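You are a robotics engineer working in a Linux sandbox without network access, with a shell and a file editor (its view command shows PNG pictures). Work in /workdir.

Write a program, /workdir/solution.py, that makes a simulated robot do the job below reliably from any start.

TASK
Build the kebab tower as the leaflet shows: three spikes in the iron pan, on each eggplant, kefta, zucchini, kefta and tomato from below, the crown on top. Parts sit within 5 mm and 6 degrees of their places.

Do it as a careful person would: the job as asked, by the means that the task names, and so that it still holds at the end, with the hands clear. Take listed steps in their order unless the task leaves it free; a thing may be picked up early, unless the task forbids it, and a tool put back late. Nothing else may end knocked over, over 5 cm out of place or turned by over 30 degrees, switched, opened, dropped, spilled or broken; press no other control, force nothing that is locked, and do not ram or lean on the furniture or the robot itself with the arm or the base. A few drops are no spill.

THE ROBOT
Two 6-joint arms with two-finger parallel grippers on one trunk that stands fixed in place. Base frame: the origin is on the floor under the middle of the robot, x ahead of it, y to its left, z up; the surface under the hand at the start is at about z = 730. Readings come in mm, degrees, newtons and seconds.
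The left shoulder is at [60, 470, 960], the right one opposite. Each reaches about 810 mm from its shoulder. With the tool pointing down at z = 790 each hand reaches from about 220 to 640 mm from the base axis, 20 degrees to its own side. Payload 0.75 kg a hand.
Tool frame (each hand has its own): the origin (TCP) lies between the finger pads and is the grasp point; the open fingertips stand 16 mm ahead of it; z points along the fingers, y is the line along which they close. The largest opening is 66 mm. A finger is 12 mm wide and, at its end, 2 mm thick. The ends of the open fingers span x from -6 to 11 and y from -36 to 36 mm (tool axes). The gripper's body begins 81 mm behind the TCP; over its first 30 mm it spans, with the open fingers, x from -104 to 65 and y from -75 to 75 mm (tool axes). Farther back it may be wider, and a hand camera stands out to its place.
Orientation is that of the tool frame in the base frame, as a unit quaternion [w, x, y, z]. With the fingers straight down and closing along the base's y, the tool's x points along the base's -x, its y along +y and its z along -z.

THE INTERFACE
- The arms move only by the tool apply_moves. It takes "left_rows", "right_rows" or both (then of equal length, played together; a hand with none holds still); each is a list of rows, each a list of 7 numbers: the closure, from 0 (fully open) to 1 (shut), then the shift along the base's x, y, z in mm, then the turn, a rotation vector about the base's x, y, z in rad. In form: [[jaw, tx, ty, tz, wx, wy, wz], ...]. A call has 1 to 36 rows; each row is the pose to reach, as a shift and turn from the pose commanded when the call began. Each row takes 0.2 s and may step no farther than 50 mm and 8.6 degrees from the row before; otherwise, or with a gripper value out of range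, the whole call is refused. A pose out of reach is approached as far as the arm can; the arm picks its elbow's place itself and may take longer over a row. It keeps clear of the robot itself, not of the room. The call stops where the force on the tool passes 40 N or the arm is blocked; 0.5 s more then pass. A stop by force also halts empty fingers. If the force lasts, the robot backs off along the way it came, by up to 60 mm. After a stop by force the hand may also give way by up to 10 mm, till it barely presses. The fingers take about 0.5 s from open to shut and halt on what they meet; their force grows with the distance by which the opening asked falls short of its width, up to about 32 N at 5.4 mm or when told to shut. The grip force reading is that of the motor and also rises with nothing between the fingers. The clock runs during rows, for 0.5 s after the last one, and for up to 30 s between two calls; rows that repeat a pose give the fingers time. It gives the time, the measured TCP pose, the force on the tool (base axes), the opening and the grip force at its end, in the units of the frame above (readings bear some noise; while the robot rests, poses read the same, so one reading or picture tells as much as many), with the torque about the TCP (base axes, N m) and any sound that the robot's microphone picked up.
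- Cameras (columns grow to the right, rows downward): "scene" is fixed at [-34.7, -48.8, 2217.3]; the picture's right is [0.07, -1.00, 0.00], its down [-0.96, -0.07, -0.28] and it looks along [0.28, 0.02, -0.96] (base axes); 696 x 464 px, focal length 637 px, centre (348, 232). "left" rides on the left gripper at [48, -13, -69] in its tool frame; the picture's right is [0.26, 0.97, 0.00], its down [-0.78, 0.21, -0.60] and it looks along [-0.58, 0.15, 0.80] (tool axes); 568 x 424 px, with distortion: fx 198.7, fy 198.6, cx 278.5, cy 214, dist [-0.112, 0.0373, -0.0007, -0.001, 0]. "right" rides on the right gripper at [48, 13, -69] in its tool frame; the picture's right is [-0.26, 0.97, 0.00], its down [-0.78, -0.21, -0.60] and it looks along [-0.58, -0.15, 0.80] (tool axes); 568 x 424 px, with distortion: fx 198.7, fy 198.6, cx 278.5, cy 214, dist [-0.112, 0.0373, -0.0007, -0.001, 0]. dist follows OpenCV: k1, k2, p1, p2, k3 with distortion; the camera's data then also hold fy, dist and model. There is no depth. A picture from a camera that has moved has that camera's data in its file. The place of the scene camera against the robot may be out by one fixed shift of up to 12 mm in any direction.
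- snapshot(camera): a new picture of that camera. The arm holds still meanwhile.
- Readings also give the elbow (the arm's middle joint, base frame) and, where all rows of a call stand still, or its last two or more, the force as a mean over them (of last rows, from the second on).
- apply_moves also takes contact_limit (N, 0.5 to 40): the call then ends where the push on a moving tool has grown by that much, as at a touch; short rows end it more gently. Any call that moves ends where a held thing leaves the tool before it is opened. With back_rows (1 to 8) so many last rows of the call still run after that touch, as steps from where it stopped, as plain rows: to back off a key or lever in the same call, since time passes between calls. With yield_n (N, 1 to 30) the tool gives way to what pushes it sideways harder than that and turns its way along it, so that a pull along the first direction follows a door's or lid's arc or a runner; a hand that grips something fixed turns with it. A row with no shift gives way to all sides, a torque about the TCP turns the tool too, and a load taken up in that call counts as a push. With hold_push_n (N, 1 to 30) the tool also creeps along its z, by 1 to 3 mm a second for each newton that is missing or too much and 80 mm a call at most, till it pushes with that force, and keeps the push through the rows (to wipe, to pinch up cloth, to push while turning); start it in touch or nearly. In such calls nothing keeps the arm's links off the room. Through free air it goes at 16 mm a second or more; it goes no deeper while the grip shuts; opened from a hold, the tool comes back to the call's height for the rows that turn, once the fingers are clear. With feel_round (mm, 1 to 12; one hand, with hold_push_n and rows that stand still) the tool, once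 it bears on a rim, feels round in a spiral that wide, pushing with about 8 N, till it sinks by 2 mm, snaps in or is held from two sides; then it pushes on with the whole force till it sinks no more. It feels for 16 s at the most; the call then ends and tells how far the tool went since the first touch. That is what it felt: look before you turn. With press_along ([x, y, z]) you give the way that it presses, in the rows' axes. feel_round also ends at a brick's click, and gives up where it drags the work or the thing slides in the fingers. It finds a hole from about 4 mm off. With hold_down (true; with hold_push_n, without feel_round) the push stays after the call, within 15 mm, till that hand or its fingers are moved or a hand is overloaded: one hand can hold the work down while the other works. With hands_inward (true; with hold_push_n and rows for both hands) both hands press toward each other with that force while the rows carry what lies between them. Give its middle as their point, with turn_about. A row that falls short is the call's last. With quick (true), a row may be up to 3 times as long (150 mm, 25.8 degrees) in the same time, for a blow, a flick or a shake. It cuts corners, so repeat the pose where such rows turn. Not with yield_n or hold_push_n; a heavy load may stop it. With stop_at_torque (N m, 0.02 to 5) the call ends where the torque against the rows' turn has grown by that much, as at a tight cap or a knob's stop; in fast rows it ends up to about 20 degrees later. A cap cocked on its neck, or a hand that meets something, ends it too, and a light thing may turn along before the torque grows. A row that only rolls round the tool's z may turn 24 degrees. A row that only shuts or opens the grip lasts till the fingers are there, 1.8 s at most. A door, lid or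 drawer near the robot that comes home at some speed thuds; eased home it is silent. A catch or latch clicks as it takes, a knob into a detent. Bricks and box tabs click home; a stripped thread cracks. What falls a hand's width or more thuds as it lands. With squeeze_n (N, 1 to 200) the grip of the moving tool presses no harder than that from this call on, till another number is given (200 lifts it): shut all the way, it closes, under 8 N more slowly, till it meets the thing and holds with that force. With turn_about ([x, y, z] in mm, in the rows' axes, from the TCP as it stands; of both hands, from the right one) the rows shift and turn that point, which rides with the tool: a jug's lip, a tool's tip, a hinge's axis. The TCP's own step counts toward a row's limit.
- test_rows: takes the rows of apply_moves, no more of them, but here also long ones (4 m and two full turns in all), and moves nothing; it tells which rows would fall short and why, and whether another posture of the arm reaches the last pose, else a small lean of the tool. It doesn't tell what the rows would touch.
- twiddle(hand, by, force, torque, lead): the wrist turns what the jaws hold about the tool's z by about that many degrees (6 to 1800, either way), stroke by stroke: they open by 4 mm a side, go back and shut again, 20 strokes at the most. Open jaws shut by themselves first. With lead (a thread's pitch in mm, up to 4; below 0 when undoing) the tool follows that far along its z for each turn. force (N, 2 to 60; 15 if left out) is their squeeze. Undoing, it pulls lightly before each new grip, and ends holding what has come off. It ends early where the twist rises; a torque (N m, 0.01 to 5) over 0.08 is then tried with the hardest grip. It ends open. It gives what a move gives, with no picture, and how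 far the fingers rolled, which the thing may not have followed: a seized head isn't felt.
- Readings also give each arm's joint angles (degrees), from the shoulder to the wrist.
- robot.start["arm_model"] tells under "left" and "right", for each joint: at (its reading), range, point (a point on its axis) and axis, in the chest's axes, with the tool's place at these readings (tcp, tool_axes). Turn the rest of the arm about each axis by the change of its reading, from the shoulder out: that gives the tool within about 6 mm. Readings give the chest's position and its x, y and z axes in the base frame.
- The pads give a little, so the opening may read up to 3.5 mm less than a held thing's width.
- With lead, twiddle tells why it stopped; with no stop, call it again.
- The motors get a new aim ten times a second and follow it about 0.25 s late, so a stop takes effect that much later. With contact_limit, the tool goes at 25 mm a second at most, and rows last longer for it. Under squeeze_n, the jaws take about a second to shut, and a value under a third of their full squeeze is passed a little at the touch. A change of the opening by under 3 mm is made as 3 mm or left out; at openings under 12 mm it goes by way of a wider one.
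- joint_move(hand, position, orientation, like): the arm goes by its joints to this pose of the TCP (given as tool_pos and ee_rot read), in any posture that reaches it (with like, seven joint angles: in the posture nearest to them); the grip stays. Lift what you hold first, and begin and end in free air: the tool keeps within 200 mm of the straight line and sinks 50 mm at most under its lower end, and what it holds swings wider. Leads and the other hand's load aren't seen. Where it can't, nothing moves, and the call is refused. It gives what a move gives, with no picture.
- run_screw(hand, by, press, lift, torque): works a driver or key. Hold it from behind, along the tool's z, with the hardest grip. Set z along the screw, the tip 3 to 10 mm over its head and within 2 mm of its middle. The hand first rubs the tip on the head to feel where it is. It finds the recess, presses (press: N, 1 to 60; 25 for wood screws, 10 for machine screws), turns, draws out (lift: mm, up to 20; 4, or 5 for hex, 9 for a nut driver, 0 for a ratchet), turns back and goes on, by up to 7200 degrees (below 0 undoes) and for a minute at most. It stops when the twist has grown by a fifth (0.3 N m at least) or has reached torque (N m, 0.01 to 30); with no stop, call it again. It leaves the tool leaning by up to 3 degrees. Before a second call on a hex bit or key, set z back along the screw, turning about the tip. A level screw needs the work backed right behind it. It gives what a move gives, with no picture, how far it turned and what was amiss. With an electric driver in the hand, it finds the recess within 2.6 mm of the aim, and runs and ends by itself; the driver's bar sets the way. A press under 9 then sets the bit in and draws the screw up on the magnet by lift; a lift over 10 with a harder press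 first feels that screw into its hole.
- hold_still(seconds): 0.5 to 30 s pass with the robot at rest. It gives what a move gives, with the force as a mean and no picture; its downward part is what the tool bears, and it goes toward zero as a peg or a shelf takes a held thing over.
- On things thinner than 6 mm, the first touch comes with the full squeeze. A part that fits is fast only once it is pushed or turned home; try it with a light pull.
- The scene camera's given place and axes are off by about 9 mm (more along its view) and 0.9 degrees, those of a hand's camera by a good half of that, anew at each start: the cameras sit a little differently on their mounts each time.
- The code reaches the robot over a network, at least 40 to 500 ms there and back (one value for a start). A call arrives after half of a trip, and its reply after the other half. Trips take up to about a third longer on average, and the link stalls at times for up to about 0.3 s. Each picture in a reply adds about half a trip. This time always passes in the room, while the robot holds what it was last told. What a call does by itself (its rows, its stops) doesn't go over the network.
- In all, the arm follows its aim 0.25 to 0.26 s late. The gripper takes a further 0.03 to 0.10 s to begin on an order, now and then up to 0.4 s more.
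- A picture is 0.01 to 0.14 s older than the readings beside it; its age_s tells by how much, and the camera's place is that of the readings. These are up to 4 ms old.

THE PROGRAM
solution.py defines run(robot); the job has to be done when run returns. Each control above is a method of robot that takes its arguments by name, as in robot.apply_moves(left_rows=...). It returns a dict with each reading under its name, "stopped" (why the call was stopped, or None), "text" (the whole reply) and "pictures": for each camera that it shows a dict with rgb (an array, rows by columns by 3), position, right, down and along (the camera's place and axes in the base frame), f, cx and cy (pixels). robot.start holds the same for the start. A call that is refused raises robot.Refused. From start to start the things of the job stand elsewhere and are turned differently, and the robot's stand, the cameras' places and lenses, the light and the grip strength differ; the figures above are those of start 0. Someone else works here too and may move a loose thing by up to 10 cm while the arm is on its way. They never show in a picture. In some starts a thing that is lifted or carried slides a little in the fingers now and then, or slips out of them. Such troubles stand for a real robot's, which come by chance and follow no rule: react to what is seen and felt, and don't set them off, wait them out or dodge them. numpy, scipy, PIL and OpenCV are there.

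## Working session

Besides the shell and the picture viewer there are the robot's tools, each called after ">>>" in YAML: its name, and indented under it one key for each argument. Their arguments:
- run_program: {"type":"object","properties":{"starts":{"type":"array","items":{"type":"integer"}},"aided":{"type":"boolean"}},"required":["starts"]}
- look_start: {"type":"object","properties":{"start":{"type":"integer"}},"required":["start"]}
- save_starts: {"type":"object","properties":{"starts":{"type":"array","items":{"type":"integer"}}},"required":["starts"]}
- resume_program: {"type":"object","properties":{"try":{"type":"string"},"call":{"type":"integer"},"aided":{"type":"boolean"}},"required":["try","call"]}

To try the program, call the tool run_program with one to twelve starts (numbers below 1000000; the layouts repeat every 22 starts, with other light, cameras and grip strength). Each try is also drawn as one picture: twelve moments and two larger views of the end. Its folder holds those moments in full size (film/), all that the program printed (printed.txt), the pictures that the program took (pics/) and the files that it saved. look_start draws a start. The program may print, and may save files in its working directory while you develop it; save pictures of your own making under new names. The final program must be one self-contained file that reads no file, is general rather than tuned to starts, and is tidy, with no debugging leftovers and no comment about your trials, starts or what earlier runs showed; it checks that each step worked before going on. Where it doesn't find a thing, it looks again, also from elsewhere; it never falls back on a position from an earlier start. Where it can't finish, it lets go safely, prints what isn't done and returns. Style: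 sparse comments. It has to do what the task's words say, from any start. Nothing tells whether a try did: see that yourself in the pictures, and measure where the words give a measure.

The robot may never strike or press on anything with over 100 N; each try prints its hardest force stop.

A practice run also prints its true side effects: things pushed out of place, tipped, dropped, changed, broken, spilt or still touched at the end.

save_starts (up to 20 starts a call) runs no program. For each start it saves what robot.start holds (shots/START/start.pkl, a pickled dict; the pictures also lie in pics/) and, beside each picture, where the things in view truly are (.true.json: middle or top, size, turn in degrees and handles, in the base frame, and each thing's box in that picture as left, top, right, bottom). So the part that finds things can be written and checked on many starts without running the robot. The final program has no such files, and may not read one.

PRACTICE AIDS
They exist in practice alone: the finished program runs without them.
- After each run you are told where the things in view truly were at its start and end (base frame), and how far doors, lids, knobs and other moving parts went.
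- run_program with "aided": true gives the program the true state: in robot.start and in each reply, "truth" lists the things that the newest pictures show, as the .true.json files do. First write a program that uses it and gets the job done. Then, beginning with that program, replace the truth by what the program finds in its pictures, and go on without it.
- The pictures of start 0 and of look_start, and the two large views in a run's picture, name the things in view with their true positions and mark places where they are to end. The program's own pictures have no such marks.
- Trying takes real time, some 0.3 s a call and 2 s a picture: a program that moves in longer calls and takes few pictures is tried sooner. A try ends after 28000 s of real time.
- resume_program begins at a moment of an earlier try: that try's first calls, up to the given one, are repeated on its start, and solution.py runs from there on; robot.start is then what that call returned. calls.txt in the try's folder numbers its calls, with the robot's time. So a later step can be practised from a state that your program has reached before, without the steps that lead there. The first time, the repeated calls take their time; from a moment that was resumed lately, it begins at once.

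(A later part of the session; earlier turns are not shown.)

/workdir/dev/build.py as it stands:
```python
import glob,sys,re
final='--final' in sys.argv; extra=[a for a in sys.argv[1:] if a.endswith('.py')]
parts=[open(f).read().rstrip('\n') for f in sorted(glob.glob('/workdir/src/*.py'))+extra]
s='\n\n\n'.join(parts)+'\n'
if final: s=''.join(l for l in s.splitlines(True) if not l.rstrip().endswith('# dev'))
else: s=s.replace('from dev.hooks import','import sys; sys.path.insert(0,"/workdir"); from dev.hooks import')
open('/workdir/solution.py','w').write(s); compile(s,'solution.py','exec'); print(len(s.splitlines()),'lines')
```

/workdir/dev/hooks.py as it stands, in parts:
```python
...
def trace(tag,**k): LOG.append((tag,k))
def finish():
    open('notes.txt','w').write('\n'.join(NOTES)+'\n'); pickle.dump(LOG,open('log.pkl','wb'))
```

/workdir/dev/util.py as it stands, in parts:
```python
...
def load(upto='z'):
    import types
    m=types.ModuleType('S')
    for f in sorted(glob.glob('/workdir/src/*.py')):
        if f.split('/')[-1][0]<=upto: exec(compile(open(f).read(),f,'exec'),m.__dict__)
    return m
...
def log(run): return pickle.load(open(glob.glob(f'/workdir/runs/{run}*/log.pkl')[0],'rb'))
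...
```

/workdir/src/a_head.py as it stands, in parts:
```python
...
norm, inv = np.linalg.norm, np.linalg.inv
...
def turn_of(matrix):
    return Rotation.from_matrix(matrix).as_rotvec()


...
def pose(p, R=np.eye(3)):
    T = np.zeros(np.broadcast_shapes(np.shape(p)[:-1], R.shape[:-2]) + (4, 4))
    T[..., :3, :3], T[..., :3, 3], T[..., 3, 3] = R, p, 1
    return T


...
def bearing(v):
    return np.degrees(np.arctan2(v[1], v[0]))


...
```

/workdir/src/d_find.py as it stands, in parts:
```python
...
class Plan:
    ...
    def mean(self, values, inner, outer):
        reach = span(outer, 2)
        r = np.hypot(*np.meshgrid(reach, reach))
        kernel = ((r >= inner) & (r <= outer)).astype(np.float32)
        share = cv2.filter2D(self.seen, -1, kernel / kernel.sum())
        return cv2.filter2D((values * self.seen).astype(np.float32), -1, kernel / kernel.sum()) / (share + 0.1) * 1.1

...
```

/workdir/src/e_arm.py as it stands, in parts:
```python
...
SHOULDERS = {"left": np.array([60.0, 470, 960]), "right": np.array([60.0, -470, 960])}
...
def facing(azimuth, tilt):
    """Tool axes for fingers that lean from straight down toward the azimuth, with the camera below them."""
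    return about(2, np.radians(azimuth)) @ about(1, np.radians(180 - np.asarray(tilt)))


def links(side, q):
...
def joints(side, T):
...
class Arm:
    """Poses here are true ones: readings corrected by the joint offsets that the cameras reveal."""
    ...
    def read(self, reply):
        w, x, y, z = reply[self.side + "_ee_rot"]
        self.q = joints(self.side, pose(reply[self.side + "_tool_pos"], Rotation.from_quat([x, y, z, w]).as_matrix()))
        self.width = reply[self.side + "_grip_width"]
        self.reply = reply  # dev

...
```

```bash
cd /workdir && head -75 runs/007_start1/notes.txt | cut -c1-210; grep -h -E "^(down|up|   left)" runs/007_start[024]/notes.txt | paste - - - - - - - - | cut -c1-240
```

```text
go left [330. 380. 980.] [-18.43 -11.74 118.43  -0.    73.31  -0.  ] err [-0.2  1.6  0.1] [-0.41 -0.41  0.39  1.04 -0.4  -0.15] sag [-0.41  0.84  0.99  1.04 -0.4  -0.15] None
go right [ 330. -380.  980.] [ 18.43 -11.74 118.43   0.    73.31   0.  ] err [ 0.9 -1.7  1. ] [ 0.46 -0.63  0.43 -1.26 -0.76  0.38] sag [ 0.46  0.62  1.03 -1.26 -0.76  0.38] None
go left [360. 420. 950.] [ -9.46  -6.16 118.69  -0.    67.47  15.  ] err [ 2.7 -3.2 -0.7] [-0.21  0.57 -0.48 -0.5  -0.18 -0.46] sag [-0.61  1.41  0.51  0.54 -0.58 -0.61] None
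go left [400. 330. 950.] [-23.79   2.56 108.56   2.88  64.64 -32.55] err [ 0.8  4.5 -1.7] [ 0.7   0.37 -0.16 -0.02  0.49  0.18] sag [ 0.08  1.78  0.35  0.52 -0.09 -0.42] None
go left [330. 230. 950.] [-41.63   4.01 106.56  -0.    69.43  35.  ] err [-3.2 -3.3 -0.3] [-0.55 -0.23  0.36 -0.34 -0.49  0.03] sag [-0.47  1.55  0.72  0.18 -0.58 -0.4 ] None
go left [300. 100. 950.] [-57.44  15.21  91.24   0.97  68.64 -10.72] err [4.7 0.8 0.6] [ 0.33  0.37 -0.66  0.57  0.38 -0.16] sag [-0.14  1.92  0.05  0.75 -0.2  -0.56] None
go left [400.  80. 960.] [-56.72  16.43  94.54  30.25  44.25 -55.1 ] err [-3.1  3.8 -3.7] [ 0.01 -0.05  0.33 -0.83  0.96  0.42] sag [-0.13  1.87  0.38 -0.08  0.76 -0.14] None
go left [430. 170. 960.] [-30.4    9.39 104.75 -32.4   41.94  58.48] err [1.3 0.8 3.4] [-0.29 -0.89  0.82  0.63 -1.83 -0.14] sag [-0.42  0.98  1.2   0.54 -1.07 -0.28] None
go left [500. 400. 960.] [ -0.09   6.4  106.87 -27.97  47.71  59.52] err [-1.4  1.8 -0.7] [ 0.01 -0.09  0.04  0.88  0.25  0.26] sag [-0.42  0.89  1.24  1.42 -0.82 -0.02] None
go left [440.  60. 970.] [-47.17  19.83  87.31   0.    37.86  -0.  ] err [ 2.6  1.6 -2.4] [ 0.32  0.65 -0.9  -0.04  1.21 -1.43] sag [-0.1   1.53  0.34  1.38  0.39 -1.45] None
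goal 0
   settle left [-0.57 -1.38 -3.28] [-0.11 -0.82  1.04 -0.16 -1.17  1.76] [-0.1   0.08 -0.41  1.24  0.25 -1.26]
   settle left [-1.79  1.69 -0.67] [-0.1   0.08 -0.41  1.24  0.25 -1.26] [ 0.01 -0.08  0.17 -0.92 -0.02  0.63]
   settle left [ 0.74 -1.84 -0.13] [ 0.   -0.08  0.17 -0.92  0.    0.63] [ 0.3  -0.06  0.09  0.25 -0.53 -0.06]
   settle left [-1.45  3.46 -0.19] [ 0.3  -0.06  0.09  0.25 -0.53  0.  ] [ 0.1   0.18 -0.32 -0.43  0.   -0.5 ]
   settle left [-1.45  0.03  0.45] [ 0.1   0.18 -0.32 -0.43  0.   -0.5 ] [-0.01 -0.14  0.2   0.63  0.2   0.71]
   left [ 1.45  1.27 -0.52]
goal 1
   settle left [ 3.48  0.61 -3.03] [-0.1  -0.77  0.99  0.71  0.    0.57] [-0.1   0.22 -0.44 -0.73  0.4  -0.78]
   settle left [-0.82 -2.54  0.33] [-0.1   0.22 -0.44 -0.73  0.4  -0.78] [-0.08 -0.26  0.74  0.92 -0.28  0.47]
   settle left [3.25 1.28 0.3 ] [-0.08 -0.26  0.74  0.92 -0.28  0.47] [ 0.07  0.07 -0.34 -0.9   0.34 -0.34]
   settle left [-1.09 -1.2  -0.55] [ 0.07  0.07 -0.34 -0.9   0.34 -0.34] [ 0.08 -0.04  0.12  1.03  0.02  0.18]
   settle left [ 0.69  2.99 -0.01] [ 0.08 -0.04  0.12  1.03  0.    0.  ] [ 0.06  0.03 -0.04 -1.32 -0.47  0.74]
   left [-1.75 -2.24  0.13]
goal 2
   settle left [-0.86 -2.22 -1.37] [ 0.06 -0.3   0.32 -1.32 -0.5   0.74] [ 0.01  0.17 -0.29  0.74 -0.08 -0.2 ]
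   settle left [-1.62  1.7   0.4 ] [ 0.    0.17 -0.29  0.74 -0.08 -0.2 ] [ 0.03 -0.23  0.46 -0.37  0.16  0.7 ]
   settle left [ 2.83 -0.48 -0.39] [ 0.03 -0.23  0.46 -0.37  0.16  0.7 ] [-0.05  0.23 -0.52  0.89 -0.25 -0.96]
   settle left [-3.58  1.42  0.16] [-0.05  0.23 -0.52  0.89 -0.25 -0.96] [-0.04 -0.19  0.41 -1.43  0.09  1.26]
   settle left [ 2.51 -3.45 -0.22] [-0.04 -0.19  0.41 -1.43  0.09  1.26] [-0.08 -0.1   0.02  1.19 -0.36 -1.05]
   left [-1.6   1.75 -0.72]
goal 3
   settle left [-2.51  2.21 -1.42] [-0.02 -0.09 -0.21  1.13 -0.14 -0.96] [ 0.05  0.17  0.09 -0.2   0.24  0.08]
   settle left [2.43 0.   1.61] [ 0.05  0.17  0.09 -0.2   0.24  0.  ] [ 0.14 -0.24 -0.35  0.2  -0.2   0.72]
   settle left [-4.65  1.68 -3.12] [ 0.14 -0.24 -0.35  0.2  -0.2   0.72] [ 0.04  0.21  0.42 -1.29  0.41  0.24]
   settle left [ 5.77 -2.45  2.95] [ 0.04  0.21  0.42 -1.29  0.41  0.24] [-0.12 -0.06 -0.48  1.32 -0.32 -0.43]
   settle left [-5.01  1.63 -2.04] [-0.12 -0.06 -0.48  1.32 -0.32 -0.43] [-0.07  0.22  0.32 -1.01  0.06  1.04]
   left [ 3.87 -2.85  2.77]
goal 4
   settle left [ 5.06 -4.15  3.1 ] [-0.24  0.14  0.64 -0.85 -0.17  0.77] [ 0.05 -0.17 -0.51  0.54  0.47 -0.54]
   settle left [-3.21  1.63 -3.03] [ 0.05 -0.17 -0.51  0.54  0.47 -0.54] [ 0.05  0.04  0.63 -0.43 -0.62  0.11]
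   settle left [ 2.87 -0.43  2.37] [ 0.05  0.04  0.63 -0.43 -0.62  0.  ] [-0.03 -0.14 -0.19  0.82  0.16 -0.03]
   settle left [-1.63  1.45 -1.71] [-0.03 -0.14 -0.19  0.82  0.16  0.  ] [-0.02  0.24  0.14 -0.56 -0.24  0.38]
   settle left [ 1.57 -1.45  2.42] [-0.02  0.24  0.14 -0.56 -0.24  0.38] [-0.01 -0.2  -0.07  0.54  0.07 -0.49]
   left [-1.39  1.04 -1.85]
goal 5
   settle left [-1.68  1.97 -0.95] [ 0.11 -0.03 -0.22  0.43  0.   -0.3 ] [-0.    0.09  0.3  -0.7   0.52  0.5 ]
   settle left [ 4.64 -1.5   1.66] [ 0.    0.09  0.3  -0.7   0.52  0.5 ] [-0.   -0.09 -0.76  0.92  0.09 -0.78]
   settle left [-5.9   1.9  -3.17] [ 0.   -0.09 -0.76  0.92  0.09 -0.78] [-0.    0.19  0.37 -0.79 -0.02  0.86]
   settle left [ 3.76 -1.73  2.68] [ 0.    0.19  0.37 -0.79  0.    0.86] [-0.02 -0.21 -0.16  0.65 -0.32 -0.51]
   settle left [-3.41  1.14 -2.19] [-0.02 -0.21 -0.16  0.65 -0.32 -0.51] [-0.07  0.22  0.13 -0.85  0.53  0.64]
   left [ 4.09 -2.47  2.17]
down [-1.42 -0.53 -2.83]
up [0.48 0.27 2.17]
w 66 65.9
w 44 44.1
w 22 22.0
w 3 2.1
go left [330. 380. 980.] [-18.43 -11.74 118.43  -0.    73.31  -0.  ] err [-2.8 -4.1  0.5] [-0.24 -0.84  0.74 -1.08 -0.75  1.22] sag [-0.4   0.68  1.05  0.04 -0.26 -0.02] None
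go right [ 360. -420.  950.] [  9.46  -6.16 118.69   0.    67.47 -15.  ] err [ 0.9  3.4 -2.7] [ 0.16  0.7  -0.22  0.73 -0.11  0.22] sag [ 0.63  1.33  0.82 -0.54 -0.88  0.6 ] None
go right [ 400. -330.  950.] [ 23.79   2.56 108.56  -2.88  64.64  32.55] err [ 1.2 -3.5 -0.9] [-0.49  0.42 -0.38 -0.16  0.63  0.09] sag [ 0.14  1.75  0.44 -0.7  -0.25  0.69] None
go right [ 330. -230.  950.] [ 41.63   4.01 106.56   0.    69.43 -35.  ] err [-1.3  1.7  0.3] [ 0.1  -0.29  0.31  0.46 -0.51 -0.45] sag [ 0.24  1.46  0.75 -0.24 -0.76  0.24] None
go right [ 300. -100.  950.] [57.44 15.21 91.24 -0.97 68.64 10.72] err [ 2.9 -1.2  0.5] [ 0.    0.1  -0.24 -0.95  0.18  0.88] sag [ 0.24  1.56  0.51 -1.19 -0.58  1.12] None
go right [400. -80. 960.] [ 56.72  16.43  94.54 -30.25  44.25  55.1 ] err [-1.4 -3.3 -3.6] [-0.12  0.17  0.02  0.75  0.96 -0.38] sag [ 0.12  1.74  0.53 -0.44  0.39  0.74] None
go right [ 430. -170.  960.] [ 30.4    9.39 104.75  32.4   41.94 -58.48] err [1.5 1.1 4.4] [ 0.25 -0.75  0.62  0.27 -1.71 -0.85] sag [ 0.37  0.99  1.15 -0.16 -1.32 -0.11] None
go right [ 500. -400.  960.] [  0.09   6.4  106.87  27.97  47.71 -59.52] err [-2.7 -1.3 -0.7] [ 0.07 -0.21  0.13 -1.02  0.46  0.11] sag [ 0.44  0.78  1.28 -1.18 -0.86  0.  ] None
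go right [440. -60. 970.] [47.17 19.83 87.31 -0.   37.86  0.  ] err [ 3.5 -1.5 -4. ] [-0.32  0.76 -0.65 -0.21  0.59  1.31] sag [ 0.12  1.53  0.63 -1.4  -0.27  1.31] None
goal 0
   settle right [ 0.09  4.36 -4.87] [ 0.42 -1.02  1.06  0.11 -0.73 -1.15] [-0.02 -0.03  0.06 -0.91 -0.24  0.68]
   settle right [-0.59 -2.1  -0.12] [ 0.   -0.03  0.06 -0.91 -0.24  0.68] [-0.15  0.13 -0.28  1.11  0.21 -0.99]
   settle right [-0.63  0.93  0.17] [-0.15  0.13 -0.28  1.11  0.21 -0.99] [-0.13 -0.09  0.27 -0.98 -0.41  0.98]
   settle right [ 0.16 -3.36  0.09] [-0.13 -0.09  0.27 -0.98 -0.41  0.98] [ 0.01  0.02 -0.05  0.98  0.07 -0.81]
   settle right [-0.03  2.16 -0.02] [ 0.    0.02 -0.05  0.98  0.07 -0.81] [-0.    0.05 -0.07 -0.1   0.09  0.1 ]
   left [ 0.04 -0.25  0.19]
goal 1
   left [0.8  0.04 0.83]	   left [-0.03  2.84 -0.56]	   left [-0.94 -1.46 -1.16]	   left [3.46 2.34 2.45]	   left [-3.18 -0.2   0.48]	   left [ 1.64  1.   -1.8 ]	down [ 0.08  1.97 -1.03]	up [-1.52 -0.63  0.57]
   left [-2.48 -1.38 -0.77]	   left [5.65 0.98 1.81]	   left [-2.43  0.2  -1.81]	   left [ 0.61 -1.37 -0.44]	   left [1.17 1.61 0.22]	   left [3.74 1.41 0.76]	down [-1.54 -1.19 -3.09]	up [ 1.36 -0.99  2.11]
   left [-0.77  1.04 -0.26]	   left [-0.19 -1.13 -1.77]	   left [ 1.67 -1.53  1.14]	   left [-2.    1.75 -2.41]	   left [-1.68 -1.2   0.27]	   left [0.98 0.95 0.  ]	down [ 0.88  1.57 -0.93]	up [-2.42 -1.23  2.67]
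   left [-0.57  1.23 -0.72]	   left [ 0.04 -1.07  0.05]	   left [0.79 2.23 0.31]	   left [ 1.6  -0.24  0.81]	   left [ 3.08 -0.56  2.4 ]	   left [-0.86  0.11 -1.94]	down [-1.34  0.91 -0.39]	up [ 0.66 -0.69  2.41]
   left [ 0.56 -0.32  1.61]	   left [-1.03 -1.04 -1.91]	   left [-0.87  1.05  0.14]	   left [-2.35 -2.05 -2.86]	   left [-0.91  1.39  1.81]	   left [ 0.57 -3.19 -1.03]	down [-1.02 -0.83 -0.23]	up [1.18 1.27 1.67]
   left [ 0.87 -0.69  1.81]	   left [-1.76  2.47 -2.59]	   left [-3.44 -4.52  0.53]	   left [-0.42 -1.29 -2.77]	   left [1.4  1.18 1.02]	   left [-0.4  -1.65 -0.48]	down [ 1.56 -0.29 -1.79]	up [-1.74  0.11  1.61]
```

```bash
cd /workdir && cat > dev/x2.py <<'EOF'
def run(robot):
    try:
        arms=[Arm(robot,s) for s in SHOULDERS]
        def send(dq,n,rest,tag):
            k={}
            for a in arms:
                C=a.command+np.outer([*np.linspace(0,1,n+1)[1:]]+[1]*rest,np.radians(dq))
                T,o=links(a.side,C)[0],links(a.side,a.command)[0]
                k[a.side+'_rows']=np.c_[np.zeros(len(T)),T[:,:3,3]-o[:3,3],turn_of(T[:,:3,:3]@o[:3,:3].T)].tolist(); a.command=C[-1]
            r=robot.apply_moves(**k)
            for a in arms: a.read(r); trace(tag,side=a.side,cmd=np.degrees(a.command),q=np.degrees(a.q),n=n,F=r[a.side+'_force'],M=r[a.side+'_moment'])
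        rng=np.random.default_rng(2)
        for a in arms:
            sg=1 if a.side=='left' else -1
            p=np.array([540,130*sg,990.]); R=facing(bearing(p-SHOULDERS[a.side])+10*sg,35)
            w=Rotation.from_matrix(R).as_quat()
            a.read(robot.joint_move(hand=a.side,position=p.tolist(),orientation=[w[3],w[0],w[1],w[2]])); a.command=joints(a.side,pose(p,R))
        one=np.ones(6); sc=np.array([.5,1,1,1,.7,1])
        send(0*one,1,0,'A')
        for s in (-1,1,-1):
            for i in range(14): send(s*.25*sc,1,0,'A')
        for n in (1,3,8):
            for s in (1,-1,1,-1):
                send(s*2.5*sc,n,0,'B'); send(0*one,1,0,'B')
        off=np.zeros(6)
        for n in (1,4):
            for i in range(20):
                t=rng.uniform(-2,2,6)*sc; send(t-off,n,0,'C'); off=t
    finally: finish()
EOF
python3 dev/build.py dev/x2.py
```

```text
575 lines
```

>>> run_program:
  starts: [1]

```text
start 1: the program crashed; ended at 43 s after 46 calls; force stops 0; side effects: none; picture: runs/008_start1/film.png
truly, at the start (base frame, mm): iron drip pan middle [479.0, 25.0, 745.0], turned -89.0 degrees; steel spike middle [543.0, -139.0, 820.0], turned -99.0 degrees; steel spike middle [535.0, -193.0, 820.0], turned -99.0 degrees; steel spike middle [527.0, -248.0, 820.0], turned -99.0 degrees; eggplant round middle [273.0, 401.0, 741.0], turned -132.0 degrees; eggplant round middle [366.0, 238.0, 749.0], turned 97.0 degrees; eggplant round middle [536.0, 263.0, 749.0], turned 41.0 degrees; kefta patty middle [429.0, -313.0, 750.0], turned -3.0 degrees; kefta patty middle [364.0, -460.0, 742.0], turned -84.0 degrees; kefta patty middle [711.0, -238.0, 742.0], turned 138.0 degrees; zucchini round middle [682.0, 311.0, 740.0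], turned -46.0 degrees; zucchini round middle [270.0, 238.0, 740.0], turned -172.0 degrees; zucchini round middle [323.0, 87.0, 740.0], turned 173.0 degrees; kefta patty middle [293.0, 2.0, 742.0], turned 11.0 degrees; kefta patty middle [322.0, -67.0, 742.0], turned -77.0 degrees; kefta patty middle [465.0, -440.0, 742.0], turned -145.0 degrees
truly, at the end (base frame, mm): iron drip pan middle [479.0, 25.0, 745.0], turned -89.0 degrees; steel spike middle [543.0, -139.0, 820.0], turned -99.0 degrees; steel spike middle [535.0, -193.0, 820.0], turned -99.0 degrees; steel spike middle [527.0, -248.0, 820.0], turned -99.0 degrees; eggplant round middle [273.0, 401.0, 741.0], turned -132.0 degrees; eggplant round middle [366.0, 238.0, 749.0], turned 97.0 degrees; eggplant round middle [536.0, 263.0, 749.0], turned 41.0 degrees; kefta patty middle [429.0, -313.0, 750.0], turned -3.0 degrees; kefta patty middle [364.0, -460.0, 742.0], turned -84.0 degrees; kefta patty middle [711.0, -238.0, 742.0], turned 138.0 degrees; zucchini round middle [682.0, 311.0, 740.0], turned -46.0 degrees; zucchini round middle [270.0, 238.0, 740.0], turned -172.0 degrees; zucchini round middle [323.0, 87.0, 740.0], turned 173.0 degrees; kefta patty middle [293.0, 2.0, 742.0], turned 11.0 degrees; kefta patty middle [322.0, -67.0, 742.0], turned -77.0 degrees; kefta patty middle [465.0, -440.0, 742.0], turned -145.0 degrees
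Traceback (most recent call last):
  File "solution.py", line 570, in run
    send(s*2.5*sc,n,0,'B'); send(0*one,1,0,'B')
    ~~~~^^^^^^^^^^^^^^^^^^
  File "solution.py", line 556, in send
    r=robot.apply_moves(**k)
Refused: row 1 steps farther than a row can; nothing moved
```

```bash
cd /workdir && python3 - <<'EOF'
import sys; sys.path.insert(0,'dev')
from util import *
L=log('008_start1'); L=[(t,x) for t,x in L if x['side']=='left']
c0=L[0][1]['cmd']; print(c0)
for i,(t,x) in enumerate(L[:67]):
    p=L[max(i-1,0)][1]
    print(t,x['n'],'dc %5.2f'%(x['cmd']-p['cmd'])[1],'dq',x['q']-p['q'],'lag',x['q']-x['cmd'])
EOF
```

```text
[-37.71  24.96  75.26   9.88  45.83 -17.13]
A 1 dc  0.00 dq [0. 0. 0. 0. 0. 0.] lag [ 0.03  0.41  0.76 -0.26  0.11  0.  ]
A 1 dc -0.25 dq [-0.01  0.06 -0.48 -0.18 -0.07  0.01] lag [ 0.15  0.71  0.53 -0.19  0.22  0.27]
A 1 dc -0.25 dq [-0.03 -0.03 -0.06 -0.21 -0.01 -0.04] lag [ 0.25  0.93  0.71 -0.15  0.39  0.48]
A 1 dc -0.25 dq [-0.28 -0.02 -0.08  0.1  -0.2  -0.69] lag [0.09 1.16 0.88 0.2  0.36 0.04]
A 1 dc -0.25 dq [-0.04 -0.01 -0.08 -0.18 -0.44 -0.2 ] lag [0.17 1.41 1.06 0.27 0.09 0.09]
A 1 dc -0.25 dq [-0.07  0.01 -0.68 -0.7   0.2  -0.14] lag [ 0.22  1.67  0.62 -0.19  0.47  0.2 ]
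A 1 dc -0.25 dq [-0.22 -0.02 -0.56 -0.15  0.07 -0.2 ] lag [ 0.13  1.9   0.31 -0.09  0.71  0.24]
A 1 dc -0.25 dq [-0.04 -0.1  -0.12 -0.33 -0.37 -0.11] lag [ 0.22  2.05  0.44 -0.17  0.52  0.39]
A 1 dc -0.25 dq [-0.06 -0.16 -0.15 -0.4  -0.18 -0.08] lag [ 0.28  2.14  0.54 -0.32  0.52  0.56]
A 1 dc -0.25 dq [-0.14 -0.31 -0.17 -0.06 -0.14 -0.31] lag [ 0.26  2.08  0.62 -0.13  0.55  0.5 ]
A 1 dc -0.25 dq [-0.2  -0.35 -0.27 -0.48 -0.34 -0.15] lag [ 0.19  1.98  0.6  -0.36  0.39  0.6 ]
A 1 dc -0.25 dq [-0.   -0.3  -0.03 -0.36 -0.27 -0.05] lag [ 0.31  1.93  0.83 -0.47  0.29  0.8 ]
A 1 dc -0.25 dq [-0.29 -0.14 -0.14  0.15 -0.08 -0.69] lag [ 0.15  2.04  0.94 -0.07  0.39  0.37]
A 1 dc -0.25 dq [-0.09 -0.27 -0.21 -0.42 -0.32 -0.23] lag [ 0.18  2.02  0.98 -0.24  0.24  0.39]
A 1 dc -0.25 dq [-0.15 -0.18 -0.47 -0.19  0.03 -0.35] lag [ 0.16  2.09  0.76 -0.18  0.45  0.3 ]
A 1 dc  0.25 dq [-0.03 -0.07  0.05  0.48 -0.14 -0.15] lag [-0.    1.77  0.56  0.05  0.14 -0.1 ]
A 1 dc  0.25 dq [ 0.03 -0.01  0.03 -0.05  0.22  0.06] lag [-0.1   1.51  0.34 -0.26  0.18 -0.29]
A 1 dc  0.25 dq [-0.   -0.03  0.29  0.82 -0.11 -0.05] lag [-0.23  1.23  0.38  0.32 -0.1  -0.58]
A 1 dc  0.25 dq [ 0.16  0.03  0.15 -0.03  0.43  0.41] lag [-0.19  1.01  0.28  0.04  0.15 -0.43]
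A 1 dc  0.25 dq [ 0.08 -0.03  0.2   0.26 -0.11  0.3 ] lag [-0.23  0.73  0.24  0.04 -0.13 -0.37]
A 1 dc  0.25 dq [0.16 0.   0.12 0.24 0.45 0.17] lag [-0.2   0.48  0.11  0.04  0.14 -0.45]
A 1 dc  0.25 dq [ 0.24  0.05  0.41  0.04 -0.1   0.28] lag [-0.09  0.28  0.27 -0.18 -0.13 -0.42]
A 1 dc  0.25 dq [ 0.01  0.48 -0.08  0.28  0.62  0.33] lag [-0.2   0.51 -0.06 -0.15  0.32 -0.34]
A 1 dc  0.25 dq [ 0.26  0.05  0.72  0.06 -0.06  0.87] lag [-0.06  0.31  0.41 -0.34  0.08  0.28]
A 1 dc  0.25 dq [ 0.1   0.14  0.37  0.11 -0.04  0.11] lag [-0.09  0.2   0.52 -0.48 -0.13  0.14]
A 1 dc  0.25 dq [0.21 0.38 0.1  0.58 0.25 0.25] lag [-0.    0.33  0.38 -0.15 -0.06  0.14]
A 1 dc  0.25 dq [0.1  0.17 0.12 0.01 0.26 0.19] lag [-0.03  0.25  0.25 -0.4   0.03  0.09]
A 1 dc  0.25 dq [-0.02  0.4   0.14  0.57  0.11 -0.11] lag [-0.18  0.4   0.14 -0.08 -0.03 -0.27]
A 1 dc  0.25 dq [0.08 0.19 0.12 0.29 0.36 0.04] lag [-0.22  0.34  0.01 -0.03  0.16 -0.48]
A 1 dc -0.25 dq [ 0.   -0.02  0.09  0.01 -0.07 -0.01] lag [-0.1   0.58  0.34  0.23  0.26 -0.25]
A 1 dc -0.25 dq [ 0.02 -0.01  0.11 -0.19 -0.45 -0.05] lag [ 0.05  0.82  0.7   0.28 -0.01 -0.05]
A 1 dc -0.25 dq [-0.   -0.02 -0.37 -0.33  0.09  0.1 ] lag [0.17 1.05 0.58 0.2  0.25 0.3 ]
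A 1 dc -0.25 dq [-0.04  0.06 -0.15 -0.57  0.1  -0.02] lag [ 0.25  1.36  0.69 -0.12  0.53  0.54]
A 1 dc -0.25 dq [-0.25 -0.08 -0.08 -0.06 -0.2  -0.58] lag [0.12 1.53 0.86 0.07 0.5  0.2 ]
A 1 dc -0.25 dq [-0.05 -0.02 -0.25 -0.25 -0.59 -0.26] lag [0.2  1.76 0.85 0.07 0.09 0.19]
A 1 dc -0.25 dq [-0.21 -0.07 -0.27 -0.13 -0.17 -0.23] lag [0.11 1.93 0.83 0.19 0.1  0.21]
A 1 dc -0.25 dq [-0.05 -0.23 -0.15 -0.42 -0.08 -0.07] lag [0.19 1.95 0.93 0.02 0.19 0.39]
A 1 dc -0.25 dq [-0.18 -0.17 -0.39 -0.07  0.04 -0.44] lag [0.14 2.03 0.79 0.2  0.41 0.2 ]
A 1 dc -0.25 dq [-0.14 -0.09 -0.52 -0.29  0.03 -0.18] lag [0.13 2.19 0.52 0.17 0.62 0.27]
A 1 dc -0.25 dq [-0.02 -0.26 -0.2  -0.65 -0.15 -0.04] lag [ 0.23  2.18  0.57 -0.23  0.65  0.48]
A 1 dc -0.25 dq [-0.06 -0.43 -0.14 -0.44 -0.69 -0.28] lag [ 0.29  2.    0.68 -0.42  0.13  0.45]
A 1 dc -0.25 dq [-0.17 -0.26 -0.01 -0.06 -0.1  -0.24] lag [ 0.24  1.99  0.92 -0.22  0.2   0.46]
A 1 dc -0.25 dq [-0.07 -0.12 -0.42 -0.17  0.   -0.19] lag [ 0.29  2.12  0.75 -0.15  0.38  0.53]
```

```bash
cd /workdir && python3 - <<'EOF'
import sys; sys.path.insert(0,'dev')
from util import *
S=load()
for side in ('left','right'):
  L=log('008_start1'); L=[(t,x) for t,x in L if x['side']==side]
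  for a,b in ((8,15),(22,29),(36,43)):
    Q=np.array([x['q'] for t,x in L[a:b]]); C=np.array([x['cmd'] for t,x in L[a:b]]); lag=(Q-C).mean(0)
    T=S.links(side,np.radians(Q))[0]; U=S.links(side,np.radians(C+lag))[0]; D=np.linalg.inv(U)@T
    print(side,lag,(Q-C).std(0),'pos',D[:,:3,3].std(0),'rot',np.degrees(S.turn_of(D[:,:3,:3])).std(0))
EOF
cat > dev/x2.py <<'EOF'
def run(robot):
    try:
        arms=[Arm(robot,s) for s in SHOULDERS]
        def send(dq,n,rest,tag):
            k={}
            for a in arms:
                C=a.command+np.outer([*np.linspace(0,1,n+1)[1:]]+[1]*rest,np.radians(dq))
                T,o=links(a.side,C)[0],links(a.side,a.command)[0]
                k[a.side+'_rows']=np.c_[np.zeros(len(T)),T[:,:3,3]-o[:3,3],turn_of(T[:,:3,:3]@o[:3,:3].T)].tolist(); a.command=C[-1]
            r=robot.apply_moves(**k)
            for a in arms: a.read(r); trace(tag,side=a.side,cmd=np.degrees(a.command),q=np.degrees(a.q),n=n,F=r[a.side+'_force'],M=r[a.side+'_moment'],J=r[a.side+'_joint angles'])
        rng=np.random.default_rng(2)
        for a in arms:
            sg=1 if a.side=='left' else -1
            p=np.array([540,130*sg,990.]); R=facing(bearing(p-SHOULDERS[a.side])+10*sg,35)
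            w=Rotation.from_matrix(R).as_quat()
            a.read(robot.joint_move(hand=a.side,position=p.tolist(),orientation=[w[3],w[0],w[1],w[2]])); a.command=joints(a.side,pose(p,R))
        one=np.ones(6); sc=np.array([.5,1,-1,1,.7,1])
        send(0*one,1,0,'A')
        for j in (2,3,4):
            e=np.eye(6)[j]
            for i in range(10): send(.2*e,1,0,'J%d'%j)
            for i in range(10): send(-.2*e,1,0,'J%d'%j)
        for i in range(6): send(1e-3*one,1,0,'Z')
        for n in (1,3,10):
            for s in (1,-1,1,-1):
                send(s*2.5*sc,n,0,'B'); send(0*one,4,0,'B0')
        for s in (1,-1):
          for i in range(10): send(s*.4*sc,6,2,'S')
    finally: finish()
EOF
python3 dev/build.py dev/x2.py
```

```text
left [ 0.22  2.04  0.75 -0.25  0.4   0.5 ] [0.06 0.07 0.16 0.13 0.1  0.16] pos [0.91 0.48 0.61] rot [0.1  0.1  0.06]
left [-0.11  0.34  0.23 -0.23  0.05 -0.06] [0.08 0.09 0.2  0.16 0.14 0.27] pos [0.77 0.7  0.51] rot [0.09 0.12 0.16]
left [ 0.21  2.06  0.74 -0.09  0.37  0.4 ] [0.06 0.09 0.15 0.21 0.19 0.11] pos [0.63 0.33 0.42] rot [0.15 0.15 0.12]
right [0.17 2.05 0.86 0.04 0.23 0.15] [0.04 0.06 0.13 0.08 0.11 0.1 ] pos [0.77 0.37 0.54] rot [0.03 0.13 0.13]
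right [-0.18  0.28  0.27  0.01 -0.14 -0.24] [0.06 0.08 0.11 0.1  0.12 0.14] pos [0.6  0.49 0.56] rot [0.07 0.12 0.12]
right [0.13 2.14 0.75 0.21 0.27 0.06] [0.05 0.06 0.15 0.13 0.12 0.21] pos [1.24 0.55 0.53] rot [0.09 0.22 0.14]
576 lines
```

>>> run_program:
  starts: [1]

```text
start 1: the program ran to its end; ended at 149 s after 113 calls; force stops 0; side effects: none; picture: runs/009_start1/film.png
truly, at the start (base frame, mm): iron drip pan middle [479.0, 25.0, 745.0], turned -89.0 degrees; steel spike middle [543.0, -139.0, 820.0], turned -99.0 degrees; steel spike middle [535.0, -193.0, 820.0], turned -99.0 degrees; steel spike middle [527.0, -248.0, 820.0], turned -99.0 degrees; eggplant round middle [273.0, 401.0, 741.0], turned -132.0 degrees; eggplant round middle [366.0, 238.0, 749.0], turned 97.0 degrees; eggplant round middle [536.0, 263.0, 749.0], turned 41.0 degrees; kefta patty middle [429.0, -313.0, 750.0], turned -3.0 degrees; kefta patty middle [364.0, -460.0, 742.0], turned -84.0 degrees; kefta patty middle [711.0, -238.0, 742.0], turned 138.0 degrees; zucchini round middle [682.0, 311.0, 740.0], turned -46.0 degrees; zucchini round middle [270.0, 238.0, 740.0], turned -172.0 degrees; zucchini round middle [323.0, 87.0, 740.0], turned 173.0 degrees; kefta patty middle [293.0, 2.0, 742.0], turned 11.0 degrees; kefta patty middle [322.0, -67.0, 742.0], turned -77.0 degrees; kefta patty middle [465.0, -440.0, 742.0], turned -145.0 degrees
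truly, at the end (base frame, mm): iron drip pan middle [479.0, 25.0, 745.0], turned -89.0 degrees; steel spike middle [543.0, -139.0, 820.0], turned -99.0 degrees; steel spike middle [535.0, -193.0, 820.0], turned -99.0 degrees; steel spike middle [527.0, -248.0, 820.0], turned -99.0 degrees; eggplant round middle [273.0, 401.0, 741.0], turned -132.0 degrees; eggplant round middle [366.0, 238.0, 749.0], turned 97.0 degrees; eggplant round middle [536.0, 263.0, 749.0], turned 41.0 degrees; kefta patty middle [429.0, -313.0, 750.0], turned -3.0 degrees; kefta patty middle [364.0, -460.0, 742.0], turned -84.0 degrees; kefta patty middle [711.0, -238.0, 742.0], turned 138.0 degrees; zucchini round middle [682.0, 311.0, 740.0], turned -46.0 degrees; zucchini round middle [270.0, 238.0, 740.0], turned -172.0 degrees; zucchini round middle [323.0, 87.0, 740.0], turned 173.0 degrees; kefta patty middle [293.0, 2.0, 742.0], turned 11.0 degrees; kefta patty middle [322.0, -67.0, 742.0], turned -77.0 degrees; kefta patty middle [465.0, -440.0, 742.0], turned -145.0 degrees
```

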